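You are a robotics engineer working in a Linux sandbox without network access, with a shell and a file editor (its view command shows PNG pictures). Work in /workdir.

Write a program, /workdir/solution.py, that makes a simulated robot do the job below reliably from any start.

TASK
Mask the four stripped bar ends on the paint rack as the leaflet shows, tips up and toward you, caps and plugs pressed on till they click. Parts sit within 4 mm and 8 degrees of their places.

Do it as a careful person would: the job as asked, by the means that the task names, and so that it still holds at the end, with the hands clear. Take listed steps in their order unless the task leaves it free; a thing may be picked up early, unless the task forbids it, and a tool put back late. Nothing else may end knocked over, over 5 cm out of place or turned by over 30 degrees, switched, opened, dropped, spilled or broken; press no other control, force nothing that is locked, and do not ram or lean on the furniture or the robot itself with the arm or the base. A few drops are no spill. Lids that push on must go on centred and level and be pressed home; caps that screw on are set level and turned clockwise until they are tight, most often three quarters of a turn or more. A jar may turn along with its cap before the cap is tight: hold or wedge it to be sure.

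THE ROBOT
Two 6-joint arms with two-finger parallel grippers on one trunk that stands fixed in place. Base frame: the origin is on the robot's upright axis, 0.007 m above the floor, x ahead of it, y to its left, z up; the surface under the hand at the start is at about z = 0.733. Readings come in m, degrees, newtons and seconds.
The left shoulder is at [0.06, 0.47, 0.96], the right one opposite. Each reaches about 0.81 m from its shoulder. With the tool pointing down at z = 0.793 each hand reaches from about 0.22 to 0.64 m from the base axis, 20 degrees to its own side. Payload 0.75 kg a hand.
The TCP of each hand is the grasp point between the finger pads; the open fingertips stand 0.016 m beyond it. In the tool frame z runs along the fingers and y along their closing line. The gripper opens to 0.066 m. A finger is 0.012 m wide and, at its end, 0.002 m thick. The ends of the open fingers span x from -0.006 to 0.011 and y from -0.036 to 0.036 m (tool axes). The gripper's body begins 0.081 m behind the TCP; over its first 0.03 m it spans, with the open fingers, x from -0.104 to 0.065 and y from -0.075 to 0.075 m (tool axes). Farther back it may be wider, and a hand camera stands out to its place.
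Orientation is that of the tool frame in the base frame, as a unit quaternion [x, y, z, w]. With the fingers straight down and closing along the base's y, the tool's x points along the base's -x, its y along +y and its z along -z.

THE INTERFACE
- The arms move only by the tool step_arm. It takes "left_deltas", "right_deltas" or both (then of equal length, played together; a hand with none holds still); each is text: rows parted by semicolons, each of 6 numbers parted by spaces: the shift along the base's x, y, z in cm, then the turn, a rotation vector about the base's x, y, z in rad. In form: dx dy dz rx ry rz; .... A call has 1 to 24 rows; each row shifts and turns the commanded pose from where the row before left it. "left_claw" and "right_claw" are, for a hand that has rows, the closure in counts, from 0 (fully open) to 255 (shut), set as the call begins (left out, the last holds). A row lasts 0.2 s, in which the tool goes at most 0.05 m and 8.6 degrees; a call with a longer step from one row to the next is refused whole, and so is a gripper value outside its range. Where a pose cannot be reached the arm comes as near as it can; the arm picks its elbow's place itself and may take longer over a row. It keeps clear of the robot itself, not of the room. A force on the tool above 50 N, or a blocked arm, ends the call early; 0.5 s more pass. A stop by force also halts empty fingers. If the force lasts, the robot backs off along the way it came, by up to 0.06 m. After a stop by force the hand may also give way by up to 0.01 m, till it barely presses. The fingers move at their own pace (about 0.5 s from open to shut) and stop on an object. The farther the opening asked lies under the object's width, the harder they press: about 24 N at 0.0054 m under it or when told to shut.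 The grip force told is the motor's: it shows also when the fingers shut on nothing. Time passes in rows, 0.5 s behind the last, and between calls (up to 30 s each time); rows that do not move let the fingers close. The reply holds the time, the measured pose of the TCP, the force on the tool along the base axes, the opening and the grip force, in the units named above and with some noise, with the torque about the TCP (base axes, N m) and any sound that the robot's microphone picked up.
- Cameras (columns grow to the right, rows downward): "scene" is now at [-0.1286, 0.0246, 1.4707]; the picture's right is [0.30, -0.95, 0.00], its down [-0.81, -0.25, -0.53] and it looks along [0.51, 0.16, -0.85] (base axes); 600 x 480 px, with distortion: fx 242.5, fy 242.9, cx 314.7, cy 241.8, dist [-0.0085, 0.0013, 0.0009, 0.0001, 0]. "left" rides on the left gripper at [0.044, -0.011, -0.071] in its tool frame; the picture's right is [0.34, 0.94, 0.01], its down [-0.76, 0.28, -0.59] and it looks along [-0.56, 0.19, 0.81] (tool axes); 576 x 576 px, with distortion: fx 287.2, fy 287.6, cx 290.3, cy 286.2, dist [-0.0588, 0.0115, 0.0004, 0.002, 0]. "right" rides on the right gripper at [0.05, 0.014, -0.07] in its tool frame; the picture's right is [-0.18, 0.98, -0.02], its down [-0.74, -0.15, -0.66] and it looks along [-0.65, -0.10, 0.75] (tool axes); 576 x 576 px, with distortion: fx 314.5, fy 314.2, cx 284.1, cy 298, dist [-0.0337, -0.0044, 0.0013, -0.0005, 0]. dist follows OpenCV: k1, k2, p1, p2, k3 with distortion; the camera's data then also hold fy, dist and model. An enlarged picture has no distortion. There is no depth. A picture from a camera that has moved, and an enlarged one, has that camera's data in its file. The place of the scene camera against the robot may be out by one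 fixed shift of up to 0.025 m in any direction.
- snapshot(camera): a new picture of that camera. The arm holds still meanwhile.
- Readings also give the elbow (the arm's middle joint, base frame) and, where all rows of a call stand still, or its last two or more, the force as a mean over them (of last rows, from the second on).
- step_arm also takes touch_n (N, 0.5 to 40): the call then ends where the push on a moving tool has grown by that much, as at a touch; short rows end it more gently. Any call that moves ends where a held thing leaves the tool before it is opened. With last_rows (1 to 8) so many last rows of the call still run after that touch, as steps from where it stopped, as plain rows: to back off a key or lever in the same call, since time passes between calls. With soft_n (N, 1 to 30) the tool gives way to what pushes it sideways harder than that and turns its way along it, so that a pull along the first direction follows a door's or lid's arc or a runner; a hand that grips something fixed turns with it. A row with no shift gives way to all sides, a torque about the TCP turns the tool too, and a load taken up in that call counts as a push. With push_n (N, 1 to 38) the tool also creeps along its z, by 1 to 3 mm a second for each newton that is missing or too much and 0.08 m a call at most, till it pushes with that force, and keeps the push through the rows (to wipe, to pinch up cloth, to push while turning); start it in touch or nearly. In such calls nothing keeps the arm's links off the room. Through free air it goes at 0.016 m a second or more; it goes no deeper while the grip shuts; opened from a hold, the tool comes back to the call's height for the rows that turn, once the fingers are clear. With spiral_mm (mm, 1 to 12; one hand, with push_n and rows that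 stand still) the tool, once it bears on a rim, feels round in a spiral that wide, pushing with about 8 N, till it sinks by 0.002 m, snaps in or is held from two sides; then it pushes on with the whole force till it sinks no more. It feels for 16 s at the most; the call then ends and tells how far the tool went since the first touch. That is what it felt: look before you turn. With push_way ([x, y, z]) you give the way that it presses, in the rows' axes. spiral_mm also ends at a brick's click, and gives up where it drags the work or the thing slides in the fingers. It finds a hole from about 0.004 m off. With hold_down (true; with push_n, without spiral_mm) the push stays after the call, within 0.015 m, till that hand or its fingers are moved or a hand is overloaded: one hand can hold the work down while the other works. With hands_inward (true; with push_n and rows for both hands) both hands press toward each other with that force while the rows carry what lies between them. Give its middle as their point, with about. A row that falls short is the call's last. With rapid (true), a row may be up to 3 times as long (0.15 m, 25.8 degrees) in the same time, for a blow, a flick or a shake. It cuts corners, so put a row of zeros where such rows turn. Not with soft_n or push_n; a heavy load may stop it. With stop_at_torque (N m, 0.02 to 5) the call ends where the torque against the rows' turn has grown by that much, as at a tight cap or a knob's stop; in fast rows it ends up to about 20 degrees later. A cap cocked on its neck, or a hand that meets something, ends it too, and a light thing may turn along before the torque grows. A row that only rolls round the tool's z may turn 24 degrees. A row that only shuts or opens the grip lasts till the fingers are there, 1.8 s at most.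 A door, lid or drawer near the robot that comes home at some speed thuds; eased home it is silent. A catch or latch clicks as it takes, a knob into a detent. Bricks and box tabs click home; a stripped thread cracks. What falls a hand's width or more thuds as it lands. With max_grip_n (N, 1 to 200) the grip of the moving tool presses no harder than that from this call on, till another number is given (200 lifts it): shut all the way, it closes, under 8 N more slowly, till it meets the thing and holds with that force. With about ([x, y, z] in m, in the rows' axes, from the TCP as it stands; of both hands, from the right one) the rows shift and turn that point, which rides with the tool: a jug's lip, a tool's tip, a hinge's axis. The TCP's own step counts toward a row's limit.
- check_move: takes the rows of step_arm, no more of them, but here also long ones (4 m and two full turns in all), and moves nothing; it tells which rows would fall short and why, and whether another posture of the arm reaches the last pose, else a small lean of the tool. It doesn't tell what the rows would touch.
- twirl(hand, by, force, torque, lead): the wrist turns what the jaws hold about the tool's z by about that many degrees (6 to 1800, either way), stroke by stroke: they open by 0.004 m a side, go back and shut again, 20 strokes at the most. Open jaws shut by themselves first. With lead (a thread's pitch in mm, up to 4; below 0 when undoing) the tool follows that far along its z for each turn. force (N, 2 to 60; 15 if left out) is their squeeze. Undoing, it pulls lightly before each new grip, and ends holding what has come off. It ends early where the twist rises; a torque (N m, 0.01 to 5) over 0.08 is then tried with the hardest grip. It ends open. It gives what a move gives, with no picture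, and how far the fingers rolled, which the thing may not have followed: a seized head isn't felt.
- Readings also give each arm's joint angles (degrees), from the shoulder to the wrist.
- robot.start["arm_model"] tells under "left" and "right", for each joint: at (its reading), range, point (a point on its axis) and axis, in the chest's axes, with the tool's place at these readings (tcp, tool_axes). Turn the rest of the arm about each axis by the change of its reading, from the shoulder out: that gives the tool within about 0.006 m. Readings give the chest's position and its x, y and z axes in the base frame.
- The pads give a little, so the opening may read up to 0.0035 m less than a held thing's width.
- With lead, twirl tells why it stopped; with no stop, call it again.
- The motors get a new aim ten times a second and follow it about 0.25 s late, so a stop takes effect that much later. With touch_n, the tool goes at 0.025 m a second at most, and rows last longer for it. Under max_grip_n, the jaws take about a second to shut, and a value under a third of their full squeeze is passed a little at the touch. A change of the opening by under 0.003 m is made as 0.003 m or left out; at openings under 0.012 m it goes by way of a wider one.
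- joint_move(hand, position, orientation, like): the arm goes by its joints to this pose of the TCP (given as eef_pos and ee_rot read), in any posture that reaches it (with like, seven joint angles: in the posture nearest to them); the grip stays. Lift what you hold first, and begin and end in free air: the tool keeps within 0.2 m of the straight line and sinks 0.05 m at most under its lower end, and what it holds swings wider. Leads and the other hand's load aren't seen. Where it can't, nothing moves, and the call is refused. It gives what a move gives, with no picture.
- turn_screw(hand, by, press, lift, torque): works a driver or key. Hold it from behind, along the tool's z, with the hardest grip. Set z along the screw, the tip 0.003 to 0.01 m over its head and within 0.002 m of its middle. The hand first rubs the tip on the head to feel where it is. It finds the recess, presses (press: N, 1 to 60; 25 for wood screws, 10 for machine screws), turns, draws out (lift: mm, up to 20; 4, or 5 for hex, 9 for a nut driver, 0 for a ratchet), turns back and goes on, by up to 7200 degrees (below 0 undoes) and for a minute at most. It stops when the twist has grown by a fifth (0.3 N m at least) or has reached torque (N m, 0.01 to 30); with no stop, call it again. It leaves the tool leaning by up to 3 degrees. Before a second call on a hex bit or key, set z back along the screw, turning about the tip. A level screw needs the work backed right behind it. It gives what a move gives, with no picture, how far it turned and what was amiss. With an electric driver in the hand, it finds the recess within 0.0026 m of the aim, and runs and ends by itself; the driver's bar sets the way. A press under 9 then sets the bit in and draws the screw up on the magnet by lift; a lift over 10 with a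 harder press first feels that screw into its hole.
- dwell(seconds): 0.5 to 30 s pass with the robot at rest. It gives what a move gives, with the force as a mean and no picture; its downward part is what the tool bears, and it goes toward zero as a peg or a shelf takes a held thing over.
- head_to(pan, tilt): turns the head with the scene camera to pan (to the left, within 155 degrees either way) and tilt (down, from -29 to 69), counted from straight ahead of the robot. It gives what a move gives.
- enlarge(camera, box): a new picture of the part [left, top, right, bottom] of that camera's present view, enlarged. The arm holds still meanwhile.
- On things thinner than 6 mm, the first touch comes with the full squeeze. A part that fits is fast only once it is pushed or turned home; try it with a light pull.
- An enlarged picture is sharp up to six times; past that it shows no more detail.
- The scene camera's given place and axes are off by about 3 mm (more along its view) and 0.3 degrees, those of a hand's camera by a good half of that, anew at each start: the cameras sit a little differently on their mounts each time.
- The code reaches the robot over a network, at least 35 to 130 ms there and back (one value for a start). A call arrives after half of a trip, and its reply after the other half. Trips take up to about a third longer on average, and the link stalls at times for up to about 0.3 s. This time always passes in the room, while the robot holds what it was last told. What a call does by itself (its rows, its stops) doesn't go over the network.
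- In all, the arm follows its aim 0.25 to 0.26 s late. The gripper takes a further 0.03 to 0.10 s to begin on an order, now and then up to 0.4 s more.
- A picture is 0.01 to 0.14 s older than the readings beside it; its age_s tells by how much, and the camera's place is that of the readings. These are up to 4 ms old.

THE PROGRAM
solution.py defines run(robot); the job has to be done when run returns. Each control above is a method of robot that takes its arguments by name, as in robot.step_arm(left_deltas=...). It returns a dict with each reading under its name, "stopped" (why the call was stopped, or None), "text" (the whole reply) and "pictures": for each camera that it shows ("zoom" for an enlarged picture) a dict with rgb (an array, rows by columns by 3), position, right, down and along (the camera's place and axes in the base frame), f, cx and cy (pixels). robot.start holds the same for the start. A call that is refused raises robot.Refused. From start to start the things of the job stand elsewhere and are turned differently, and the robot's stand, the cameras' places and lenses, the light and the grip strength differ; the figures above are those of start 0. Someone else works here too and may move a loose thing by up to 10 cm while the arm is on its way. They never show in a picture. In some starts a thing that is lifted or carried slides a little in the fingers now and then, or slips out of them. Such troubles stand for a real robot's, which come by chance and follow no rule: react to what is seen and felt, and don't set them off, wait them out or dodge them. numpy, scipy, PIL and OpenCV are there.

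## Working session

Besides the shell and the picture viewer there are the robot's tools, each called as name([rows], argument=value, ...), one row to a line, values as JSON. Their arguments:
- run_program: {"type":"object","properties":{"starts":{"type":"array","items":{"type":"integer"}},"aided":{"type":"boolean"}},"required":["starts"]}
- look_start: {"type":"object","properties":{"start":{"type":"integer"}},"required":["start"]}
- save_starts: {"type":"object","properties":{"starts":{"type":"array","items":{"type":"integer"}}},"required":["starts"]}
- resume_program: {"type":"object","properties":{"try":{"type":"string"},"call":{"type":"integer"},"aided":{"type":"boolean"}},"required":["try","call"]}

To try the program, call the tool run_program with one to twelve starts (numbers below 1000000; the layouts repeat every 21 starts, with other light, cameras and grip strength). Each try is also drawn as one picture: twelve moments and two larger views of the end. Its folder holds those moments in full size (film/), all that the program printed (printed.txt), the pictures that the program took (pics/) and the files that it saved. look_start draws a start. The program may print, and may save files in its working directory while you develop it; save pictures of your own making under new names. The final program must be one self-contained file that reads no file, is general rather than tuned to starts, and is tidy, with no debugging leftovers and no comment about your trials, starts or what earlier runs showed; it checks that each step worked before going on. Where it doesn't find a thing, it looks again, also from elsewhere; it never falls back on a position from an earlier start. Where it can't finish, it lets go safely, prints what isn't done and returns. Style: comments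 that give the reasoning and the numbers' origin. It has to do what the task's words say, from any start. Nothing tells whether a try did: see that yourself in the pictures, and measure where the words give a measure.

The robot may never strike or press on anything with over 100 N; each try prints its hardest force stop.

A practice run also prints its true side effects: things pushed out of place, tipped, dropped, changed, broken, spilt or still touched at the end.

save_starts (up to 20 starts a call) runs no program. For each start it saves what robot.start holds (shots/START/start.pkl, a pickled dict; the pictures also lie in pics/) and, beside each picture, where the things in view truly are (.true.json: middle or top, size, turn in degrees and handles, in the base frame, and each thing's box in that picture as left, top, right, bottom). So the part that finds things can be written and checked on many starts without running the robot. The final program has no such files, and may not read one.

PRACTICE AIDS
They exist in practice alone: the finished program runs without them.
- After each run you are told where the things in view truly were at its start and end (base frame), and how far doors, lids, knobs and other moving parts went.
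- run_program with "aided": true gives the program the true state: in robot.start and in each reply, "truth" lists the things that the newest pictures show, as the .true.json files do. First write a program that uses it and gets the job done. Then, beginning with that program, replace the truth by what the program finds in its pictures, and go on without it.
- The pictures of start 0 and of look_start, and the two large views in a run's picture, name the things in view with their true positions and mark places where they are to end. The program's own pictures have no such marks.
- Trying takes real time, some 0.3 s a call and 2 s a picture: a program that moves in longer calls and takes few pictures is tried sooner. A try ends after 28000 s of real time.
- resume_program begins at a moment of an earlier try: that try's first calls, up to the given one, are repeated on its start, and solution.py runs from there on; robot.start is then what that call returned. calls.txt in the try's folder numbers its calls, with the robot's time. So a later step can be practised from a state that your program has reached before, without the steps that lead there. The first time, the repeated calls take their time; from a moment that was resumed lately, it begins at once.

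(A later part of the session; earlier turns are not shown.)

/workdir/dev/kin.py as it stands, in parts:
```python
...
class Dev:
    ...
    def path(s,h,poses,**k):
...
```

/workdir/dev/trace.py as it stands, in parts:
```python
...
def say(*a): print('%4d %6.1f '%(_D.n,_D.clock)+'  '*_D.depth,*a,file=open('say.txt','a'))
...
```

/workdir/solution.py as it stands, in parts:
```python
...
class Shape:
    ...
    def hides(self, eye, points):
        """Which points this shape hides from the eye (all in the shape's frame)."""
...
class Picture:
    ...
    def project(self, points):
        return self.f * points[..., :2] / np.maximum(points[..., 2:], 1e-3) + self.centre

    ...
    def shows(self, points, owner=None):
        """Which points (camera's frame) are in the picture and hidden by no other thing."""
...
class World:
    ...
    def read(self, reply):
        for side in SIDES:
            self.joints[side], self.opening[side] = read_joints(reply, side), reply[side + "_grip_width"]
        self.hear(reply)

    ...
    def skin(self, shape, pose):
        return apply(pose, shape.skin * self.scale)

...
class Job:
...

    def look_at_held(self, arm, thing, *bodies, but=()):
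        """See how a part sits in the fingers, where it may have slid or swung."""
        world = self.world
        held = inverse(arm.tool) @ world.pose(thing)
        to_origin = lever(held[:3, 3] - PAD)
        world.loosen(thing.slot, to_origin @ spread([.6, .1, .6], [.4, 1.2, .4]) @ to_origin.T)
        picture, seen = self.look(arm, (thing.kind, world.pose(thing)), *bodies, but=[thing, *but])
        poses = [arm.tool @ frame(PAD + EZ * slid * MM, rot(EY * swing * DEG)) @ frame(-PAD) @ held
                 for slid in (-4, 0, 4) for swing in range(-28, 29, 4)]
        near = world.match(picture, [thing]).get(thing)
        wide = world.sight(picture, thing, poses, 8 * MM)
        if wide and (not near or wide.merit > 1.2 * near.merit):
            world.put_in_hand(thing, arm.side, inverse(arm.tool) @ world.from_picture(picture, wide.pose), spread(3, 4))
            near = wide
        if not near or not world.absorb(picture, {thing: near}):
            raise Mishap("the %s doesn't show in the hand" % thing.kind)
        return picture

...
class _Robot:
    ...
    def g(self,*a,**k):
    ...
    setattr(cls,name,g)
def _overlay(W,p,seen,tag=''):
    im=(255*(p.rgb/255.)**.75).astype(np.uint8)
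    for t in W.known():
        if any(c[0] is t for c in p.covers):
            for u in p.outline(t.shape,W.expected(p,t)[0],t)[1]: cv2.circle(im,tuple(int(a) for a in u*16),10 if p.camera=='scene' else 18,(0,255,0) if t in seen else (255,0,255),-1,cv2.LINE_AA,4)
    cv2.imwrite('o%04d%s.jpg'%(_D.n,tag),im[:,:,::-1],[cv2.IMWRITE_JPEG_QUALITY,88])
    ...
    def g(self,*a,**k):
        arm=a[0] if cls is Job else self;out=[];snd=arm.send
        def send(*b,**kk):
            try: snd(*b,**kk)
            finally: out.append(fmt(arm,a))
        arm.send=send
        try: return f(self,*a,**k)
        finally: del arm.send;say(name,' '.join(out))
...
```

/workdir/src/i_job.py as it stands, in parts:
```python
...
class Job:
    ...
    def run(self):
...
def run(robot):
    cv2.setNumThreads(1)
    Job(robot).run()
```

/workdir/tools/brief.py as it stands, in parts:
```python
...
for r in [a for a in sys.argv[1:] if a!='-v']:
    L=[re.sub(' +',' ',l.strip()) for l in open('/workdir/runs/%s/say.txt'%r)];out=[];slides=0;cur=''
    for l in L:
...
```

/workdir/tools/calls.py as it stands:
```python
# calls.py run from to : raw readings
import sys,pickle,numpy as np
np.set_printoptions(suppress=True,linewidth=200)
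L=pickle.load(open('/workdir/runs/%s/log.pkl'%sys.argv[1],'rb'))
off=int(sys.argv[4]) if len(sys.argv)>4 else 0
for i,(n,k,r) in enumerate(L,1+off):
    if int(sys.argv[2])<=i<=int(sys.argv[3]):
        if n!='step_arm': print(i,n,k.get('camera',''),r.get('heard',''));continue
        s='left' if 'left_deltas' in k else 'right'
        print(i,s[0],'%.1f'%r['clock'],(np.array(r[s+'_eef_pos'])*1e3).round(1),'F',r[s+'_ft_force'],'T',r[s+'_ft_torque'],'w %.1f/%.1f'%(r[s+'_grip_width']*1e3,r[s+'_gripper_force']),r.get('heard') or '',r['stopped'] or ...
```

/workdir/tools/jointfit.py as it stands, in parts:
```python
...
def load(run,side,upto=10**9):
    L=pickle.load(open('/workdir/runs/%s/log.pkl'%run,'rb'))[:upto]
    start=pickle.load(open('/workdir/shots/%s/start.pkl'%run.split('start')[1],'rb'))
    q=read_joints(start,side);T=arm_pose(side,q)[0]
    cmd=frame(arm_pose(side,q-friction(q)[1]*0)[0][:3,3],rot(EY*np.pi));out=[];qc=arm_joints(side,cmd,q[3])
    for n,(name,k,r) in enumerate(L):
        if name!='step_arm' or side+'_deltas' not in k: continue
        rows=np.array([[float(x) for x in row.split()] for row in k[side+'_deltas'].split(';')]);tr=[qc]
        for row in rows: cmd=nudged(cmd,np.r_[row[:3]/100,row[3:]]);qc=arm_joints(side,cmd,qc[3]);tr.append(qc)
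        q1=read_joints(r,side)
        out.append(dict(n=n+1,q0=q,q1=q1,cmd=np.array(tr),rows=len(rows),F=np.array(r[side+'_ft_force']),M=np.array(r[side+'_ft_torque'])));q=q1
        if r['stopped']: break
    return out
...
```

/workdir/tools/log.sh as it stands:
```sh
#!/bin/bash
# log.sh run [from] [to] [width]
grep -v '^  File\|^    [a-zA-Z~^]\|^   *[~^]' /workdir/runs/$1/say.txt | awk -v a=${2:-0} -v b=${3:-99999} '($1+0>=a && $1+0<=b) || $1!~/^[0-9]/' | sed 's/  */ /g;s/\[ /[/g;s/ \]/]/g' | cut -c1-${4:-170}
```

View /workdir/tmp/m.jpg

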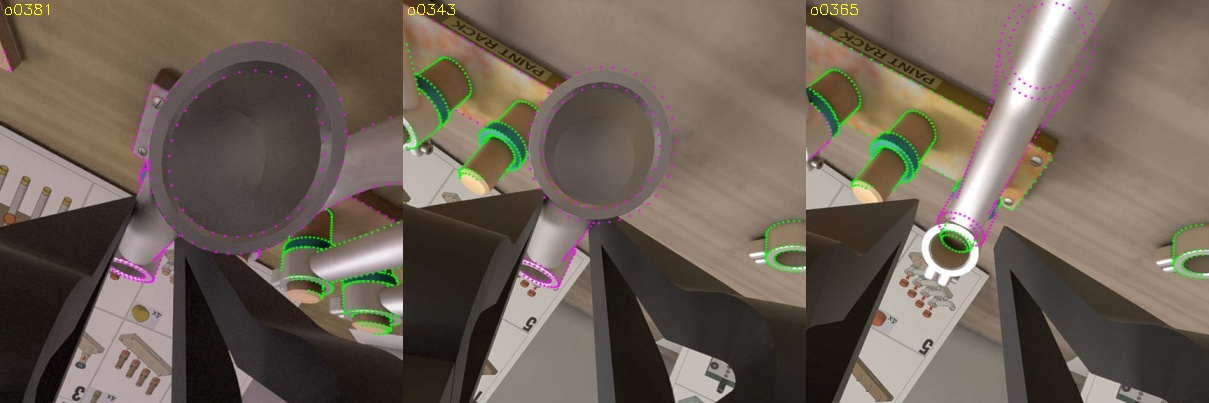

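```bash
cd /workdir && cat > tools/slides.py <<'E'
# slides.py kind run... : each mount's slide trail
import sys,re
kind=sys.argv[1]
for r in sys.argv[2:]:
    cur=None
    for l in open('/workdir/runs/%s/say.txt'%r):
        l=re.sub(' +',' ',l.strip()).replace('[ ','[');p=l.split(' ',2)
        if len(p)<3: continue
        t=p[2]
        if t.startswith('mount'): cur=t.split()[2].startswith(kind) and '%s %s %s p%s'%(r.replace('_start','/'),p[0],t.split()[1][0],re.search(r'pitch (\S+)',t)[1])
        elif t.startswith(('PLAN','press','reseat')): cur=None
        elif cur and t.startswith('settle'): q=re.search(r'q (.*)',t)[1].replace('.','')
        elif cur and t.startswith('slide'): print(cur,q,t[6:])
        elif cur and t.startswith('bear_on'): print('      ',t)
E
python tools/slides.py bar 019_start12 019_start3 020_start1 020_start4 020_start5 020_start7;  python tools/slides.py spindle 020_start0 020_start1 020_start2 020_start4 020_start5 020_start6 020_start7 020_start8
```

```text
019/12 271 r p0 [31 42 65 0 73 41] 35.6/0.5 35.3/1.7 34.7/1.6 30.6/0.5* 27.1/0.8* 18.3/1.5* 8.8/1.2* -0.6/0.7*
019/12 301 r p0 [33 48 55 7 72 41] 36.3/1.5 38.1/1.3 39.3/1.1 37.6/0.3 35.5/1.2 34.4/0.1 35.3/0.5 31.1/0.8* 28.8/0.1* 21.5/0.9* 16.2/0.6* 6.7/1.1* 0.3/1.0*
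019/12 334 l p24 [-45 57 40 3 55 -39] 33.5/1.8 28.0/1.8 22.3/0.9 13.1/0.9 7.4/0.5 -0.2/0.9
019/12 372 r p24 [45 48 56 -18 56 63] 36.4/1.4 36.5/1.6 35.9/1.5 35.9/1.6 36.1/1.5 35.8/1.8 35.7/1.8 35.7/1.8 35.7/1.8 35.7/1.8 35.7/1.8 37.2/1.5 37.5/1.2 34.6/1.0 34.2/1.2 27.9/1.1 20.6/0.3 12.8/0.6 3.1/1.2 1.1/0.3 0.5/0.3
020/1 253 l p0 [-31 42 67 -0 71 -36] 30.1/0.7 29.5/0.6 22.9/2.0* 14.2/1.9* 5.5/1.8* 1.1/1.0* 0.1/1.2*
020/1 279 l p-24 [-48 46 62 24 58 117] 30.9/0.3 29.8/1.7 24.9/0.1 15.0/1.7 10.5/0.8 3.5/0.8 2.6/0.7 0.1/0.3
020/1 310 l p-24 [-46 41 72 28 60 117] 33.1/2.9 28.2/0.8 26.2/1.5 19.5/1.1 16.2/1.7 12.2/1.2 9.1/1.3 2.8/0.1 0.8/0.3
020/1 377 l p32 [-51 52 54 28 53 -71] 35.6/3.6 32.3/1.7* 32.0/3.2* 29.9/2.1* 30.0/2.1* 21.8/3.9* 15.3/2.3* 14.8/2.6* 12.3/2.6* 9.8/2.8* 8.4/3.1* 2.5/1.4* -0.8/1.9*
020/4 278 r p0 [28 40 69 -0 71 39] 30.5/1.0 28.2/0.3 26.2/2.2 19.6/0.5 13.5/1.3 6.8/0.2 -0.4/0.6
020/4 303 r p0 [31 44 63 6 67 40] 32.8/1.0 29.7/0.6 27.3/0.4 21.3/0.4 15.0/0.7 9.1/0.5 3.9/0.5 0.3/0.6
020/4 336 l p32 [-49 60 38 11 48 -48] 31.6/0.6 28.5/0.8 20.5/2.2 18.7/1.7 18.5/2.0 13.2/4.0* 13.2/4.1* 11.0/5.9* 10.6/5.9* 9.8/5.3* 8.0/5.2* 6.2/5.4* -1.9/4.0*
020/4 426 r p32 [44 40 75 -32 43 77] 31.6/0.3 30.2/0.7 29.8/0.9 22.5/1.5* 11.6/1.7* 1.5/2.2* -0.8/1.1*
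020/5 278 r p40 [49 58 44 -27 42 67] 34.3/2.3 31.4/1.8* 23.8/0.6* 14.0/1.3* 5.3/0.3* 0.4/0.7*
020/5 307 l p24 [-40 52 50 14 56 -51] 28.3/0.7 26.9/0.6 23.0/0.8 14.3/0.5 7.2/0.6 3.2/1.3 0.8/0.7
020/5 338 l p8 [-32 52 48 11 78 -37] 31.9/1.7 28.4/0.9 25.7/1.1 17.7/0.1 10.9/0.6 7.0/0.6 0.4/0.1
020/5 361 l p-8 [-32 50 51 -1 68 144] 29.1/1.7 25.7/1.0 17.5/1.3 10.6/1.3 5.2/0.7 3.5/0.3 0.8/0.6
020/7 285 l p32 [-48 55 48 23 52 -59] 33.0/1.2 28.6/0.7 25.4/1.4 22.6/1.4 18.7/1.6 15.0/1.6 9.4/0.2 3.1/0.3 0.4/0.7
020/7 315 r p16 [38 46 60 -5 57 43] 33.9/0.2 29.4/0.6 25.3/0.3 19.5/0.7 11.0/1.3 3.9/0.7 0.9/0.5
020/7 342 l p24 [-42 48 59 12 50 -47] 34.7/0.8 30.7/0.9 29.7/1.1 25.7/0.4 19.0/0.2 13.6/0.8 9.1/1.1 6.9/0.9 1.8/0.8 1.0/1.0 1.1/1.0 0.6/0.5*
020/7 372 r p16 [41 52 51 0 55 45] 33.1/0.6 26.7/1.3 21.2/1.3 11.9/1.3 5.1/0.6 1.3/0.8 1.3/0.8 1.0/1.0* 0.9/0.9*
020/0 40 l p24 [-36 48 60 -3 47 5] 25.6/1.5 24.2/0.6 24.1/0.7 19.3/0.9* 13.4/1.1* 7.6/1.1* 0.6/0.8*
020/0 70 l p0 [-22 40 72 -0 68 0] 25.6/1.3 22.1/0.5 19.7/0.4 14.2/0.5 7.6/0.3 1.8/0.7 1.0/0.5 1.0/0.6 0.9/0.6* 0.9/0.5* 0.9/0.6*
020/0 96 l p8 [-27 42 69 -1 61 1] 25.3/0.8 24.6/0.4 18.7/1.2* 11.0/1.1* 4.2/1.0* 1.0/1.0* 0.5/0.8*
020/0 126 l p16 [-31 45 64 -5 56 10] 24.9/0.1 24.6/0.6 18.8/1.2* 11.9/1.0* 4.3/0.6* 1.3/0.8* 0.6/0.9*
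020/1 40 l p24 [-38 50 57 0 49 -1] 20.3/1.0 15.1/0.8 10.0/0.3 4.8/0.1 0.6/0.5
020/1 66 l p16 [-34 47 61 0 56 -3] 19.8/0.7 16.5/0.3 10.4/0.2 2.8/0.6 0.4/0.1
020/1 92 l p8 [-29 46 61 -0 66 2] 23.5/1.4 23.6/2.4 22.4/1.6* 20.1/1.1* 14.9/0.4* 7.7/0.9* 6.0/1.1* 5.6/1.1* 4.4/0.7* -0.0/0.3*
020/1 124 r p-48 [38 57 54 40 31 126] 22.5/0.3 18.5/0.5 16.6/0.7 12.8/0.6 9.6/0.5 6.5/0.1 3.8/0.1 3.5/0.0 1.3/0.2* 0.6/0.6*
020/2 37 l p-40 [-38 54 54 19 38 149] 26.4/3.5 26.2/3.3* 26.0/2.9* 26.0/2.6* 25.9/2.2*
020/2 37 l p-40 [-38 54 55 19 37 150] 24.5/1.1 23.6/1.4* 23.7/1.5* 19.2/1.2* 13.9/1.5* 6.4/1.7* 2.2/1.6* 1.4/1.6* 1.4/1.6* 1.4/1.6* 1.4/1.8* 1.3/1.8*
020/2 85 l p32 [-31 48 64 -1 36 2] 22.0/0.2 21.9/0.3 17.7/0.9* 9.8/1.1* 3.7/1.1* -0.0/1.1*
020/2 112 r p-48 [41 58 52 -32 27 -138] 25.7/0.5 23.5/2.0* 20.9/2.1* 17.4/2.2* 10.7/2.0* 4.4/2.1* 2.5/2.2* 2.3/2.3* 2.2/2.4* 2.5/2.5* 2.5/2.7* 2.5/2.8*
020/2 145 r p72 [48 66 52 68 -26 -59] 24.2/0.3 22.0/0.7 23.0/0.8 20.3/0.4* 18.5/0.3* 16.4/0.2* 10.7/0.7* 4.5/0.6* 4.3/0.2* 3.5/0.6* 0.7/0.7*
020/4 43 r p72 [33 50 83 -35 -29 26] 23.8/0.6 23.8/0.6 23.1/0.7* 19.2/0.8* 12.3/1.7* 5.5/2.1* 1.3/1.4* -0.2/1.2*
020/4 70 r p8 [25 44 64 1 64 -1] 23.7/0.7 24.1/1.8 17.6/1.0* 10.7/0.3* 7.7/0.8* 7.3/1.1* 6.9/1.2* 6.6/1.1* 0.2/0.4*
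020/4 100 r p16 [28 47 61 6 58 -18] 27.2/3.0 23.6/1.0* 21.8/0.2* 20.8/0.9* 17.7/0.9* 13.7/0.7* 6.8/0.6* 3.4/0.8* 3.3/0.8* 2.8/0.9* 0.2/0.7*
020/4 133 r p72 [45 47 89 60 -42 -40] 23.6/1.4 22.1/0.1 20.9/0.3 20.6/0.2 16.9/0.4* 8.5/0.4* -0.2/0.7*
020/5 38 l p-48 [-34 57 54 -29 25 -142] 22.9/0.4 22.5/0.3 16.7/1.2* 11.3/1.3* 5.7/1.0* 2.7/0.7* 2.2/0.7* 0.2/0.6*
020/5 67 l p40 [-32 52 58 -16 32 24] 24.0/1.3 18.5/1.6* 11.1/2.3* 4.6/1.6* 0.7/1.5*
020/5 93 l p24 [-26 46 65 -0 46 1] 23.3/1.3 23.4/1.5 20.1/0.4* 16.5/0.3* 9.9/0.8* 2.6/0.6* 1.2/0.5* 1.1/0.5* 0.2/0.4*
020/5 124 l p32 [-33 48 62 16 40 -29] 23.8/0.5 19.4/0.9 15.1/0.7 8.6/1.2 5.4/1.0 3.8/0.9 3.2/0.8 0.9/0.9*
020/6 39 r p40 [34 50 59 20 34 -30] 29.9/1.3 25.4/0.9* 21.6/1.0* 17.9/1.0* 9.5/1.4* 2.8/1.2* 0.7/1.5*
020/6 64 r p24 [33 50 56 -1 51 1] 25.8/1.5 25.8/1.6 22.6/0.9* 19.7/0.6* 12.2/0.3* 7.2/0.4* 5.2/0.8* 4.7/0.7* 2.7/0.5* 2.6/0.4* 1.1/0.2* 1.0/0.3* 1.0/0.3* 1.0/0.4*
020/6 94 r p16 [27 47 59 -0 59 1] 26.7/2.3 24.9/0.4 24.6/1.7 19.4/0.6* 12.5/0.2* 3.9/0.4* 0.4/0.5*
020/6 123 l p72 [-48 57 66 -65 -28 55] 25.2/0.5 26.5/1.9 23.1/1.6* 20.9/1.5* 14.8/1.5* 10.2/1.5* 2.9/1.7* 0.1/1.5*
020/7 42 r p72 [42 50 82 29 -26 -22] 24.7/0.5 22.6/0.3 21.2/0.5 19.9/0.8 15.6/0.6 12.8/0.5 6.5/0.3 2.8/0.4 2.7/0.5 0.1/1.9*
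020/7 69 r p24 [34 52 53 -0 51 -0] 27.1/1.7 24.2/0.7* 23.9/0.3* 19.1/1.2* 13.3/1.2* 7.2/1.1* 3.5/0.9* 0.7/0.6*
020/7 103 l p32 [-36 53 54 -0 41 2] 23.0/0.4 19.7/0.8 12.5/1.1 6.8/1.4 6.3/2.0 6.1/1.8* 3.5/1.5* -0.2/0.5*
020/7 129 l p-48 [-46 56 56 41 29 124] 23.0/0.6 20.1/0.4 13.9/0.3 6.6/0.4 0.5/0.3
020/8 60 l p40 [-39 52 58 -15 32 23] 27.0/1.4 26.7/1.2 22.6/1.0* 18.6/1.6* 10.4/1.3* 2.3/1.3* 0.8/1.3*
020/8 98 r p32 [40 54 51 -2 44 3] 26.8/1.8 25.4/1.6* 25.3/2.0* 22.3/0.3* 18.7/0.5* 12.0/0.4* 6.1/0.3* 0.9/0.4*
020/8 126 l p24 [-36 51 54 -2 51 4] 23.8/0.3 20.8/0.5 13.1/0.8 6.3/1.1 0.8/0.7
020/8 149 r p24 [36 50 56 -2 50 4] 24.3/0.4 20.7/0.2 16.1/0.3 10.5/0.6 7.1/0.1 3.8/0.3 3.3/0.4 2.2/0.1* 1.8/0.1* 0.1/0.3*
```

```bash
cd /workdir && tools/log.sh 020_start5 556 578 190 | grep -v 'see \|sight'; python tools/calls.py 020_start5 564 576; echo;  python tools/slides.py plug 019_start12 019_start3 020_start5 020_start7; tools/log.sh 020_start7 380 860 150 | grep 'inspect\|!!\|MISHAP\|bear_on'
```

```text
 556 838.5 line [0.5335 -0.1713 0.8238] [-1.9 -1.9 -2.8] [-0.5 0.6 -0.1] F [-2.5 -1.7 -8.2] w 18.4/31.9
 557 838.5 held plug1 [5.5 -0.4 30.4] [-0.5 -0.1 0.1] w 18.4
 557 838.5 mount right plug1 carry(right 1.3 pitch 8 from [0.532 -0.172 0.749] to [0.526 0.021 0.825]) 0
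 558 843.5 travel right [0.481 0.019 0.863] [0.5 -1.3 -1.] [-0.3 -0.2 -0.] q [63. 52. 65. -71. 52. 102.] cpu 0.1
 559 843.5 held plug1 [5.6 -0.3 30.6] [-0.5 0.1 0.1] w 19.1
 560 845.6 line [0.4875 0.0182 0.8555] [-0.4 1.2 1.1] [0.1 -0.1 -0.2] F [-10.8 -17.6 5.3] w 19.3/31.4
 560 845.6 settle 0 [-0.4 1.2 1.1] [0.1 -0.1 -0.2] q [62. 53. 65. -72. 50. 103.]
 561 845.6 held plug1 [5.7 -0.3 30.5] [-0.5 0.1 0.] w 19.3
 565 850.5 settle 4 [0.3 -0.1 0.5] [-0.1 0.1 -0.] q [62. 54. 63. -72. 51. 102.]
 569 855.1 slide 8.5/1.2 6.6/3.2 3.4/0.6 0.3/1.7
 571 857.0 !! None ['heard: pop']
 573 859.0 !! None ['heard: snap']
 574 860.1 bear_on -0.9/2.1:1N -1.9/2.9:5N -2.2/3.4:14N -3.5/5.3:20N -2.5/4.0:13N
 575 861.3 !! None ['heard: snap']
 575 861.3 grip 30.9 F [-6.1 -11.3 2.3] w 30.4/0.0
 576 863.2 line [0.4836 0.0142 0.863] [0.5 -0.2 -1.] [-0.4 0.2 -0.2] F [10.6 17.2 -7.6] w 30.4/0.1
 577 863.2 MISHAP the plug doesn't show on its seat
 577 863.2 recover
 577 863.2 take_stock
 577 863.2 overview
 578 868.8 travel right [0.3 -0.45 1.054] [1.3 -0.9 6.3] [0.3 -0.6 -0.2] q [4. -23. 113. 0. 89. 4.] cpu 0.0
RuntimeError: missing

564 r 849.4 [486.8  25.5 846.3] F [-2.1, -4.3, 2.6] T [0.11, 0.06, 0.17] w 19.3/31.6  
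565 r 850.5 [488.   25.8 848.3] F [-0.5, -2.6, 2.9] T [0.05, 0.11, 0.03] w 19.3/31.8  
566 r 851.7 [491.6  25.4 846.7] F [2.7, 7.0, 0.7] T [-0.17, -0.13, -0.22] w 19.3/32.1  
567 r 852.8 [493.8  26.7 846.5] F [1.1, 3.9, 3.8] T [-0.13, 0.05, -0.26] w 19.3/32.4  
568 r 854.0 [494.9  25.9 842.6] F [-11.0, -20.3, 4.8] T [0.15, -0.02, 0.31] w 19.3/31.8  
569 r 855.1 [497.9  25.4 841.3] F [-13.3, -19.7, 5.0] T [-0.13, -0.12, -0.09] w 19.3/32.7  
570 r 856.1 [498.8  25.6 841.5] F [-1.5, 8.6, 0.6] T [-0.16, -0.04, -0.32] w 19.3/32.0  
571 r 857.0 [499.7  24.4 840.9] F [-6.1, 7.8, 0.6] T [-0.08, -0.08, -0.01] w 19.3/31.9 pop 
572 r 858.0 [499.9  23.7 840.5] F [-14.0, -2.5, 3.1] T [0.12, 0.02, 0.3] w 19.3/32.1  
573 r 859.0 [501.3  22.  839.9] F [-19.7, -6.5, 4.7] T [0.02, -0.01, 0.15] w 19.5/31.7 snap 
574 r 860.1 [500.5  23.5 840.9] F [-11.8, -18.9, 3.5] T [0.13, 0.07, 0.3] w 19.5/31.9  
575 r 861.3 [501.4  22.6 840.9] F [-6.1, -11.3, 2.3] T [-0.03, -0.01, -0.06] w 30.4/0.0 snap 
576 r 863.2 [479.7  20.7 857.3] F [10.6, 17.2, -7.6] T [0.16, 0.09, 0.24] w 30.4/0.1  

019/12 559 r p0 [60 35 92 -67 39 4] 14.2/0.4 13.3/1.9 12.8/0.7 12.3/3.2 10.1/2.4* 10.2/2.9* 8.9/4.1* 8.5/4.6*
019/12 559 r p0 [58 33 94 -67 35 3] 9.5/3.2 9.1/1.1 9.1/1.2 8.8/0.8* 8.3/0.8*
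019/12 559 r p0 [59 34 94 -68 35 4] 10.3/0.5 9.0/1.7 8.7/2.8 8.8/2.9 8.3/2.9* 7.1/3.4* 7.6/0.9*
019/12 628 r p0 [64 48 68 -57 66 1] 11.7/1.0 9.8/1.6 9.0/2.4 9.0/2.4 9.0/2.5 8.7/2.8* 8.0/1.7* 7.9/1.6*
019/12 628 r p0 [64 49 67 -57 66 1] 11.2/1.5 10.0/0.7 9.9/1.5 9.7/2.6 9.5/2.0* 8.5/2.7* 8.6/2.2*
019/12 628 r p0 [63 48 67 -55 65 -1] 12.0/0.4 10.3/1.6 9.4/3.9 9.5/3.6 9.6/4.2 8.8/4.3* 8.8/5.1* 8.4/5.0*
019/12 705 r p0 [64 52 62 -55 69 -4] 11.8/1.2 8.7/1.7 8.0/2.8 6.6/1.3 5.4/1.7 0.7/3.0
       bear_on -1.8/1.7:9N -0.8/1.6:2N
019/12 732 r p8 [63 50 64 -55 55 -16] 12.2/0.9 9.7/0.3 7.5/0.7 4.3/1.0 0.9/0.7
       bear_on -2.1/2.5:6N -1.2/2.3:2N
019/12 756 r p-8 [61 36 91 -60 60 24] 12.4/1.0 12.1/2.2 12.0/1.6 12.0/1.6 12.0/1.6 12.0/1.6 12.0/1.6 12.0/1.6 12.0/1.6 12.0/1.6 12.0/1.6 12.0/1.6 12.0/1.5 12.0/1.6 12.0/1.6 12.0/1.6 12.0/1.6 12.0/1.6 12.0/1.6 12.1/1.2 10.7/0.7 9.0/1.0 6.5/2.5 1.0/0.7
       bear_on -8.0/9.7:-0N -10.8/13.1:2N -13.5/15.4:10N -29.0/34.3:2N -34.3/39.4:3N -33.3/39.6:2N
020/5 557 r p8 [62 54 63 -72 51 102] 8.5/1.2 6.6/3.2 3.4/0.6 0.3/1.7
       bear_on -0.9/2.1:1N -1.9/2.9:5N -2.2/3.4:14N -3.5/5.3:20N -2.5/4.0:13N
020/7 645 l p-8 [-66 56 62 72 54 75] 9.9/1.8 5.4/2.1 1.3/2.3 1.4/1.9 0.7/0.5*
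       bear_on -0.7/0.6:6N -1.5/1.4:10N -1.9/2.0:18N -2.8/2.7:19N -1.8/1.8:11N
020/7 673 l p16 [-58 45 70 38 50 103] 10.2/1.5 6.4/2.3 3.0/2.3 0.8/0.6
       bear_on -0.4/0.6:1N -1.8/2.9:10N -2.1/3.4:10N -3.0/3.7:13N -2.2/3.4:5N
020/7 703 l p24 [-62 44 100 -73 -60 36] 10.1/3.4 6.2/1.4 3.4/3.2 1.3/5.1 1.2/4.5 0.6/3.2*
       bear_on -0.3/1.7:6N -0.7/2.4:12N -1.7/1.9:17N -1.3/1.9:7N
020/7 741 r p40 [46 38 76 -11 58 -126] 10.7/0.7 7.8/0.4 4.1/0.7 2.6/2.5 2.4/1.4 1.1/1.3* 1.0/0.6* 0.5/0.3*
       bear_on -0.2/0.6:13N 0.1/0.8:17N -0.2/1.3:23N -1.6/2.4:15N -0.2/2.5:9N
 391 678.0 inspect bar3 proud 0.8 home True owed 0 skew [0.7]
 417 718.2 inspect cap2 proud 0.7 home True owed 1 skew [0.5]
 426 729.0 bear_on -0.5/1.1:6N -0.8/1.9:10N -1.0/2.4:15N -1.3/3.6:16N -0.2/2.6:3N
 428 731.0 inspect cap2 proud 0.5 home True owed 1 skew [0.6]
 439 744.6 !! None ['heard: snap']
 440 745.8 bear_on 0.5/0.2:6N 0.0/0.9:9N -0.2/0.7:17N -0.4/1.9:15N -0.9/2.0:15N -0.8/0.7:4N
 442 747.9 inspect cap2 proud 0.0 home True owed 0 skew [-0.1]
 467 791.2 inspect cap3 proud 0.2 home True owed 1 skew [-1.1]
 477 803.1 !! None ['heard: snap']
 478 804.5 bear_on -0.7/0.2:7N -0.7/0.9:8N -0.7/1.1:14N -0.9/1.7:15N -0.7/2.5:18N -1.3/3.4:18N -0.7/2.8:2N
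 480 806.5 inspect cap3 proud -0.5 home True owed 0 skew [-1.0]
 508 854.3 inspect cap1 proud 0.5 home True owed 1 skew [0.8]
 520 869.6 !! None ['heard: snap']
 521 871.0 bear_on -0.3/0.7:5N -0.5/1.4:9N -0.3/2.0:11N -0.2/2.7:13N -0.6/3.9:17N -0.7/4.4:19N -0.8/4.8:22N -1.7/7.6:25N 0.4/6.9:3N
 523 873.2 inspect cap1 proud -0.6 home True owed 0 skew [-1.4]
 576 955.1 inspect cap0 proud 0.5 home True owed 1 skew [0.5]
 588 969.5 !! None ['heard: snap']
 589 970.9 bear_on 0.1/0.6:7N -0.3/1.3:12N -0.3/1.6:14N -0.5/3.3:17N -0.6/3.6:19N -0.6/4.1:22N -1.3/5.0:24N -0.9/6.0:5N
 591 972.9 inspect cap0 proud -0.6 home True owed 0 skew [0.6]
 602 999.2 MISHAP a bar end's mouth doesn't show where it was
 626 1039.9 inspect bar3 proud 1.8 home True owed 0 skew [-0.9]
 639 1066.7 inspect bar1 proud 2.2 home True owed 0 skew [0.0]
 658 1098.4 !! None ['heard: pop']
 660 1100.5 !! None ['heard: snap']
 661 1101.7 !! None ['heard: snap']
 661 1101.7 bear_on -0.7/0.6:6N -1.5/1.4:10N -1.9/2.0:18N -2.8/2.7:19N -1.8/1.8:11N
 664 1105.0 inspect plug2 proud 0.3 home True owed 0 skew [-1.9]
 686 1143.4 !! None ['heard: pop']
 688 1145.4 !! None ['heard: snap']
 689 1146.6 bear_on -0.4/0.6:1N -1.8/2.9:10N -2.1/3.4:10N -3.0/3.7:13N -2.2/3.4:5N
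 690 1148.1 !! None ['heard: snap']
 692 1150.1 inspect plug3 proud -0.5 home True owed 0 skew [-2.0]
 720 1196.2 !! None ['heard: pop']
 722 1198.2 !! None ['heard: snap']
 723 1199.4 bear_on -0.3/1.7:6N -0.7/2.4:12N -1.7/1.9:17N -1.3/1.9:7N
 724 1200.7 !! None ['heard: snap']
 726 1202.7 inspect plug0 proud -0.9 home True owed 0 skew [1.0]
 758 1256.1 !! None ['heard: pop']
 764 1263.5 !! None ['heard: snap']
 765 1264.7 !! None ['heard: snap']
 765 1264.7 bear_on -0.2/0.6:13N 0.1/0.8:17N -0.2/1.3:23N -1.6/2.4:15N -0.2/2.5:9N
 768 1267.9 inspect plug1 proud -0.1 home True owed 0 skew [-1.5]
 790 1301.7 inspect bar2 proud 0.3 home True owed 0 skew [0.2]
 806 1324.9 inspect bar3 proud -1.1 home True owed 0 skew [0.3]
 830 1358.0 inspect bar2 proud -1.0 home True owed 0 skew [0.0]
 852 1392.1 inspect bar1 proud 1.0 home True owed 0 skew [-0.4]
```

```bash
cd /workdir && ls runs/020_start0/pics | head -12; cat runs/020_start0/pics/$(ls runs/020_start0/pics | grep json | sed -n 12p) | cut -c1-500; echo; head -14 runs/020_start0/calls.txt | cut -c1-100; cat tools/snap.py tools/build.py tools/ed.py; cat tools/mock.py
```

```text
000_left.json
000_left.png
000_right.json
000_right.png
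000_scene.json
000_scene.png
005_scene.json
005_scene.png
006_zoom.json
006_zoom.png
007_zoom.json
007_zoom.png
{"position": [0.5492, 0.2113, 0.9775], "right": [0.8442, -0.5358, -0.0109], "down": [-0.4189, -0.6724, 0.6101], "along": [-0.3343, -0.5106, -0.7922], "f": 264.8, "cx": 293.0, "cy": 286.6, "age_s": 0.046}

1 2.6 s step_arm
2 7.4 s step_arm
3 8.6 s head_to
4 8.7 s snapshot
5 8.8 s enlarge
6 8.8 s enlarge
7 8.9 s enlarge
8 9.0 s enlarge
9 9.1 s enlarge
10 9.1 s enlarge
11 18.1 s step_arm
12 18.2 s enlarge
13 24.0 s step_arm
14 25.8 s step_arm
import sys,pickle,glob;sys.path.insert(0,'/workdir/tools')
def dev():
    g={'RESUME':None}
    for f in sorted(glob.glob('/workdir/src/*.py'))+['/workdir/dev/trace.py']: exec(compile(open(f).read(),f,'exec'),g)
    g['say']=print
    g['snap']=lambda f:g['_restore'](pickle.load(open('/workdir/runs/'+f,'rb')),None)
    g['nm']=g['_nm'];g['G']=g
    return {k:v for k,v in g.items() if not k.startswith('__')}
import sys,glob
# build.py final | dev [snapshot.pkl|-] [experiment.py]
s=''.join(open(f).read() for f in sorted(glob.glob('/workdir/src/*.py')));a=sys.argv[1:]+['-','-']
if a[0]!='final':
    s+=open('/workdir/dev/trace.py').read()+'RESUME=%r\n'%(None if a[1]=='-' else '/workdir/'+a[1])
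    if a[2:] and a[2]!='-': s+=open(a[2]).read()
compile(s,'s','exec');open('/workdir/solution.py','w').write(s);print(s.count('\n'),'lines')
def sub(f,a,b):
    import glob
    f=glob.glob('/workdir/src/'+f+'_*.py')[0] if len(f)==1 else f
    s=open(f).read();assert s.count(a)==1,(f,a,s.count(a));open(f,'w').write(s.replace(a,b))
def between(f,a,z,b):
    import glob
    f=glob.glob('/workdir/src/'+f+'_*.py')[0] if len(f)==1 else f
    s=open(f).read();assert s.count(a)==1,(f,a,s.count(a));i=s.index(a);j=s.index(z,i+1) if z else len(s);open(f,'w').write(s[:i]+b+s[j:])
# usage: mock.py layout [event ...]   idealised robot + ray-cast pictures; logs in tmp/mockN/
import sys,os,time,pickle,shutil,json,glob;sys.path.insert(0,'/workdir/tools')
from snap import *;G=dev()['G'];globals().update({k:v for k,v in G.items() if not k.startswith('__')})
COL=dict(rack=(200,170,90),holder=(190,160,90),spindle=(190,140,95),collar=(20,140,140),bar=(200,200,205),cap=(230,100,20),plug=(230,200,20))
def cast(shape,eye,d):
    best=np.full(len(d),np.inf);N=np.zeros((len(d),3))
    def hit(t,ok,n):
        m=ok&(t>0)&(t<best);best[m]=t[m];N[m]=n(m) if callable(n) else n
    for tb in shape.tubes:
        a=tb[3:6];o=eye-tb[:3]+a*1e-4;L=tb[6]+2e-4;ro=tb[7]+1e-4;ri=max(tb[8]-1e-4,0);oa=o@a;da=d@a+1e-12;op=o-oa*a;A=(d*d).sum(1)-da**2;B=d@op;C=op@op
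        for r,sg in((ro,-1),(ri,1)):
            if r: disc=B*B-A*(C-r*r);t=(-B+sg*np.sqrt(np.abs(disc)))/A;h=oa+t*da;hit(t,(disc>0)&(h>0)&(h<L),lambda m:-sg*(op+t[m,None]*(d[m]-da[m,None]*a))/r*(.55 if sg>0 else 1))
        for h,sg in((0,-1),(L,1)): t=(h-oa)/da;rr=C+2*B*t+A*t*t;hit(t,(rr<ro*ro)&(rr>ri*ri),sg*a)
    for P in shape.blocks:
        s=P[:,:3]@eye+P[:,3];r=d@P[:,:3].T+1e-12;t=-s/r;tin=np.where(r<0,t,-9);i=tin.argmax(1);t0=tin.max(1);hit(t0,t0<np.where(r>0,t,9).min(1),lambda m:P[i[m],:3])
    return best,N
class FS: tubes=[];blocks=[np.unique(FINGER.equations.round(7),axis=0)];skin=FINGER_CORNERS
class Mock:
    class Refused(Exception): pass
    def __init__(s,n,events=()):
        s.start=pickle.load(open('/workdir/shots/%d/start.pkl'%n,'rb'));J=snap('../data/w%d.pkl'%n);s.W=W=J.world;s.wide=J.wide;s.bare=J.clutter.bare;s.clutter=J.clutter;s.rng=np.random.default_rng(n)
        s.T={t:W.pose(t) for t in W.known()};s.held={h:None for h in SIDES};s.q={h:read_joints(s.start,h) for h in SIDES};s.off={h:s.rng.normal(size=6)*[.6,.3,.3,2,1,1.5]*DEG for h in SIDES}
        s.cmd={h:arm_pose(h,s.q[h]-friction(s.q[h])[1])[0] for h in SIDES};s.w=dict(left=.066,right=.066);s.t=0;s.events=dict(e.split('=') for e in events);s.picks=0;s.snapped=set();s.hits=set()
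    def tool(s,h): return arm_pose(h,s.q[h]+s.off[h])[0]
    def reply(s,**k):
        r=dict(clock=s.t,stopped=None,text='clock',pictures={});r.update(k)
        for h in SIDES:
            T=arm_pose(h,s.q[h])[0];r.update({h+'_eef_pos':T[:3,3].round(4),h+'_ee_rot':Rotation.from_matrix(T[:3,:3]).as_quat().round(3),h+'_joint angles':np.insert(s.q[h]*MIRROR[h]/DEG,2,0).round(1),h+'_grip_width':s.w[h],h+'_gripper_force':10.*bool(s.held[h]),h+'_ft_force':[0,0,0]})
        return r
    def place(s,t,T): s.T[t]=T;s.W.x[t.slot]=np.r_[T[:3,3],0,0,0];t.turn=T[:3,:3]
    def fall(s,t,T):
        sk=t.shape.skin*s.W.scale;c=sk.mean(0);d=-T[2,:3];hh=lambda d:((sk-c)@d.T).max(0)
        for a in [.05]*60+[.01]*20+[.002]*20: D=unit(np.vstack([d,d+a*unit(s.rng.normal(size=(40,3)))]));d=D[hh(D).argmin()]
        v=T[:3,:3]@d;ax=np.cross(v,-EZ);R=rot(unit(ax)*angle_between(v,-EZ))@T[:3,:3];p=apply(T,c)-R@c;p[2]=s.W.table-(sk@R[2]).min();s.place(t,frame(p,R))
    def release(s,h):
        t=s.held[h][0];s.held[h]=None;T=s.T[t]
        for n in s.W.open_seats(t.kind):
            S=s.W.seat(t.kind,n);l=(inverse(S)@T)[:3,3]
            if np.hypot(*l[:2])<.003 and -.004<l[2]<TRAVEL[t.kind]*MM*s.W.scale: s.place(t,spun(S,T)@frame(R=rot(EZ*s.rng.normal()*1*DEG)));t.seat=n;return
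        s.fall(t,T)
    def step_arm(s,**k):
        h='left' if 'left_deltas' in k else 'right';rows=np.array([r.split() for r in k[h+'_deltas'].split(';')],float);rows[:,:3]/=100;out={}
        assert len(rows)<=24 and np.linalg.norm(rows[:,:3],axis=1).max()<=.05 and np.linalg.norm(rows[:,3:],axis=1).max()<=.15
        if h+'_claw' in k:
            w=.066*(1-k[h+'_claw']/255)
            if s.held[h] and w>s.w[h]: s.release(h)
            if not s.held[h]:
                B=inverse(s.tool(h))
                for t,T in s.T.items():
                    L=apply(B@T,t.shape.skin*s.W.scale);y=L[(L[:,0]>-4)&(L[:,0]<11)&(L[:,2]<15.7)&(L[:,2]>-5)&(abs(L[:,1])<s.w[h]/2+0),1] if 0 else L[(L[:,0]>-.004)&(L[:,0]<.011)&(L[:,2]<.0157)&(L[:,2]>-.005)&(abs(L[:,1])<s.w[h]/2),1]
                    if len(y) and np.ptp(y)>w: s.held[h]=t,shifted(B@T,-EY*(y.max()+y.min())/2);w=max(np.ptp(y)-.001,w+.001);s.picks+=t.seat is None;t.seat=None;s.way=0;break
                s.w[h]=w
        arm=G['_D'].job.arms[h]
        for row in rows:
            s.cmd[h]=nudged(s.cmd[h],row);qc=arm_joints(h,s.cmd[h],s.q[h][3]);s.t+=.2
            if not np.isfinite(qc).all(): print('UNREACHABLE',G['_D'].n);continue
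            if arm.strain.any() or getattr(s,'strained',0): continue
            band,sag=friction(s.q[h]);band,sag=friction(qc+sag);s.q[h]=np.clip(s.q[h],qc+sag-band,qc+sag+band);T=s.tool(h)
            if s.held[h]:
                t,H=s.held[h];s.place(t,T@H);s.way+=np.linalg.norm(row[:3]);ev=s.events.get(str(s.picks),'')
                if s.way>.07 and ev[:4] in('slip','drop'):
                    del s.events[str(s.picks)]
                    if ev=='slip': s.held[h]=t,frame(PAD+[.002,0,.003],rot(EY*.15))@frame(-PAD)@H
                    else: s.held[h]=None;s.w[h]=max(0,s.w[h]-.006);a=[float(x) for x in ev[4:].split(',')];P=s.T[t];s.fall(t,frame([a[3],a[4],.8],rot(EZ*a[2]*DEG)@rot(EX*a[0]*DEG)@rot(EY*a[1]*DEG)));out['stopped']='the held thing left';s.cmd[h]=arm_pose(h,s.q[h])[0];break
            pts=apply(T,np.vstack([finger_points(s.w[h]),body_points(s.W,h)]))
            if pts[:,2].min()<s.W.table-.001: s.hits.add(('table',G['_D'].n))
            if s.held[h] and np.linalg.norm(row[:3])>.012: pts=np.vstack([pts,s.W.skin(t.shape,s.T[t])[::5]])
            pts=pts[pts[:,2]<s.W.table+.13]
            for t,P in s.T.items():
                if len(pts) and not(s.held[h] and s.held[h][0] is t):
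                    if not hasattr(t.shape,'tree'): t.shape.tree=cKDTree(t.shape.skin)
                    if t.shape.tree.query(apply(inverse(P),pts)/s.W.scale,distance_upper_bound=.001)[0].min()<1 and np.linalg.norm(row[:3])>.005: s.hits.add((nm(t),G['_D'].n))
        if arm.strain.any() or getattr(s,'strained',0):
            qc=qc-arm.strain;band,sag=friction(s.q[h]);s.q[h]=np.clip(s.q[h],qc+sag-band,qc+sag+band);s.strained=arm.strain.any();tip=apply(s.tool(h),PAD)
            for t,P in s.T.items():
                if t.kind in CLICKING and t not in s.snapped and np.linalg.norm(apply(P,EZ*.018)-tip)<.015 and abs(arm.strain).max()>1.4*DEG: s.snapped.add(t);out['heard']='snap'
        s.t+=.5;return s.reply(**out)
    def dwell(s,seconds): s.t+=seconds;return s.reply()
    def head_to(s,**k): return s.reply()
    def snapshot(s,camera): return dict(pictures={camera:s.enlarge(camera,[0,0,600,480] if camera=='scene' else [0,0,576,576])['pictures']['zoom']})
    def enlarge(s,camera,box):
        d=s.start['pictures'][camera];Hh,Ww=d['rgb'].shape[:2];assert 0<=box[0]<box[2]<=Ww and 0<=box[1]<box[3]<=Hh,box;z=Ww/(box[2]-box[0]);f=d['f']*z;cx=(d['cx']-box[0])*z;cy=(d['cy']-box[1])*z
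        if camera=='scene': told=s.wide.told;C=nudged(told,np.r_[.01,-.01,.005,.003,.004,0])
        else: told=arm_pose(camera,s.q[camera])[0]@s.W.mounts[camera];C=s.tool(camera)@shifted(s.W.mounts[camera],np.array([1,-1,1])*MM)
        v,u=np.mgrid[:Hh,:Ww];D=np.dstack([(u+.5-cx)/f,(v+.5-cy)/f,np.ones_like(u)])@C[:3,:3].T;eye=C[:3,3];depth=np.where(D[...,2]<-.01,(s.W.table-eye[2])/D[...,2],9)
        b=s.bare[s.clutter.cells((eye+D[::4,::4]*depth[::4,::4,None]).reshape(-1,3))].reshape(Hh//4,Ww//4);im=cv2.resize(np.where(b[...,None]>0,np.float32([110,85,70]),np.float32([60,90,70])),(Ww,Hh))
        bodies=[(t.shape,T@np.diag([s.W.scale]*3+[1]),COL[t.kind]) for t,T in s.T.items()]
        if camera!='scene': bodies+=[(FS,s.tool(camera)@np.diag([1,g,1,1])@frame(EY*s.w[camera]/2),(25,25,25)) for g in(1,-1)]
        for sh,T,col in bodies:
            P=apply(inverse(C)@T,sh.skin[::1 if sh is FS else 9])
            if P[:,2].max()<.01: continue
            px=f*P[:,:2]/np.maximum(P[:,2:],.005)+(cx,cy);m=8+.003*f/max(P[:,2].min(),.03);lo=np.clip(px.min(0)-m,0,(Ww,Hh)).astype(int);hi=np.clip(px.max(0)+m,0,(Ww,Hh)).astype(int)
            if (hi<=lo).any(): continue
            w=np.s_[lo[1]:hi[1],lo[0]:hi[0]];B=np.linalg.inv(T);t,N=cast(sh,apply(B,eye),D[w].reshape(-1,3)@B[:3,:3].T);t=t.reshape(depth[w].shape);m=t<depth[w];depth[w][m]=t[m]
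            N=N[m.ravel()];im[w][m]=np.array(col)*(.2+.35*np.linalg.norm(N,axis=1)+.4*(N@T[:3,:3].T)@unit(np.array([-.3,.2,1])))[:,None]
        im=np.clip(cv2.GaussianBlur(im,(0,0),.7),0,255).astype(np.uint8)
        return dict(pictures={'zoom':dict(rgb=im,f=f,cx=cx,cy=cy,position=told[:3,3],right=told[:3,0],down=told[:3,1],along=told[:3,2])})
if __name__=='__main__':
    n=int(sys.argv[1]);M=Mock(n,sys.argv[2:]);d='/workdir/runs/mock%d'%n;shutil.rmtree(d,True);os.makedirs(d);os.chdir(d);D=G['_D'];D.n=0
    G['say']=lambda *a:print('%4d %6.1f '%(D.n,D.clock)+'  '*D.depth,*a,file=open('say.txt','a'));t0=time.time();G['run'](M)
    print('mock',n,'calls',D.n,'%.0fs'%(time.time()-t0),'mounted',sum(t.seat is not None for t in M.T),'snapped',len(M.snapped),'skew',[round(float(M.W.skew(b)/DEG),1) for b in M.W.known('bar') if b.seat is not None],'hits',sorted(M.hits,key=lambda e:e[1])[:12])
```

```bash
cd /workdir && cat > tools/replay.py <<'E'
# replay.py run : feeds the logged replies through the run's own solution.py; dumps data/rep/run/iNNNN.pkl (state before each inspect/take_stock/look_at_held) and colour samples
import sys,os,pickle,json,glob,shutil,cv2,numpy as np
def pic(f):
    d=json.load(open(f[:-3]+'json'));d['rgb']=cv2.imread(f)[:,:,::-1].copy();return d
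class Play:
    class Refused(Exception): pass
    def __init__(s,run,n=0):
        s.d='/workdir/runs/'+run;s.L=pickle.load(open(s.d+'/log.pkl','rb'));s.n=n
        f=s.d+'/start.pkl';s.start=pickle.load(open(f if os.path.exists(f) else '/workdir/shots/%s/start.pkl'%run.split('start')[1],'rb'))
    def __getattr__(s,name):
        def f(**k):
            if s.n>=len(s.L): raise KeyboardInterrupt('end of log')
            nm,kk,r=s.L[s.n];s.n+=1
            if nm!=name: raise KeyboardInterrupt('diverged at %d %s/%s'%(s.n,nm,name))
            return dict(r,pictures={os.path.basename(p)[:-4].split('_')[1]:pic(p) for p in glob.glob(s.d+'/pics/%03d_*.png'%(s.n+1))})
        return f
if __name__=='__main__':
    run=sys.argv[1];g={};exec(compile(open('/workdir/runs/%s/solution.py'%run).read(),'sol','exec'),g)
    out='/workdir/data/rep/'+run;shutil.rmtree(out,True);os.makedirs(out);os.chdir(out);g['_overlay']=lambda *a:None;D=g['_D'];J=g['Job'];W=g['World'];cols=[]
    def hook(name):
        f=getattr(J,name)
        def h(s,*a,**k):
            S=g['_snap'](s);S['args']=[x.side if isinstance(x,g['Arm']) else s.world.things.index(x) if isinstance(x,g['Thing']) else x for x in a];pickle.dump(S,open('%s%04d.pkl'%(name,D.n),'wb'));return f(s,*a,**k)
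        setattr(J,name,h)
    for n in('inspect','take_stock','look_at_held'): hook(n)
    ab=W.absorb
    def absorb(s,p,ss):
        r=ab(s,p,ss)
        for t,si in r.items():
            if t.kind in g['ORDER']:
                P=t.shape.skin[::7];P=g['apply'](si.pose,P[~t.shape.hides(g['inverse'](si.pose)[:3,3],P)]);px=p.project(P[p.shows(P,t)])
                if len(px): cols.append((t.kind,p.camera,D.n,si.quality,g['sample'](p.smooth,px)))
        return r
    W.absorb=absorb
    try: g['run'](Play(run))
    except KeyboardInterrupt as e: print(e)
    pickle.dump(cols,open('cols.pkl','wb'));print(run,D.n)
E
export OMP_NUM_THREADS=1; (for s in 0 1 2 4; do python tools/replay.py 020_start$s; done > tmp/r1.txt 2>&1 &  for s in 5 6 7 8; do python tools/replay.py 020_start$s; done > tmp/r2.txt 2>&1; wait); grep -v 'Trying\|^ \|^$' tmp/r1.txt tmp/r2.txt | cut -c1-120
```

```text
tmp/r1.txt:KeyError: 'zoom'
tmp/r1.txt:020_start0 12
tmp/r1.txt:KeyError: 'zoom'
tmp/r1.txt:020_start1 12
tmp/r1.txt:KeyError: 'zoom'
tmp/r1.txt:020_start2 12
tmp/r1.txt:KeyError: 'zoom'
tmp/r1.txt:020_start4 12
tmp/r2.txt:KeyError: 'zoom'
tmp/r2.txt:020_start5 12
tmp/r2.txt:KeyError: 'zoom'
tmp/r2.txt:020_start6 12
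tmp/r2.txt:KeyError: 'zoom'
tmp/r2.txt:020_start7 12
tmp/r2.txt:KeyError: 'zoom'
tmp/r2.txt:020_start8 12
```

```bash
cd /workdir && ls runs/020_start0/pics | grep png | tr '\n' ' ' | cut -c1-700; python - <<'E'
import pickle
L=pickle.load(open('/workdir/runs/020_start0/log.pkl','rb'))
print([(i+1,n,k) for i,(n,k,r) in enumerate(L) if n in('enlarge','snapshot')][6:10])
E
grep -n "def picture" -A22 runs/020_start0/solution.py | tail -12
```

```text
000_left.png 000_right.png 000_scene.png 005_scene.png 006_zoom.png 007_zoom.png 008_zoom.png 009_zoom.png 010_zoom.png 011_zoom.png 014_zoom.png 018_zoom.png 022_zoom.png 026_zoom.png 030_zoom.png 034_zoom.png 038_zoom.png 042_zoom.png 047_zoom.png 052_zoom.png 054_zoom.png 057_zoom.png 075_zoom.png 077_zoom.png 088_zoom.png 090_zoom.png 092_zoom.png 111_zoom.png 113_zoom.png 118_zoom.png 120_zoom.png 124_zoom.png 141_zoom.png 143_zoom.png 152_zoom.png 154_zoom.png 156_zoom.png 170_zoom.png 172_zoom.png 179_zoom.png 181_zoom.png 183_zoom.png 192_zoom.png 194_zoom.png 195_zoom.png 196_zoom.png 197_zoom.png 198_zoom.png 199_zoom.png 
[(10, 'enlarge', {'camera': 'scene', 'box': [366, 216, 490, 315]}), (12, 'enlarge', {'camera': 'left', 'box': [0, 0, 576, 576]}), (15, 'enlarge', {'camera': 'left', 'box': [0, 0, 576, 576]}), (18, 'enlarge', {'camera': 'left', 'box': [0, 0, 576, 576]})]
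1672-        box = [int(edge) for edge in np.r_[middle - half, middle + half]]
1673-        reply = self.robot.enlarge(camera=self.side, box=box)
1674-        world.hear(reply)
1675-        picture = Picture(self.side, reply["pictures"]["zoom"])
1676-        tool = picture.told @ inverse(world.mounts[self.side])
1677-        world.joints[self.side] = refined_joints(self.side, world.joints[self.side], tool)
1678-        world.prepare(picture)
1679-        return picture
1680-
1681-
1682-# ---------------------------------------------------------------- the job
1683-
```

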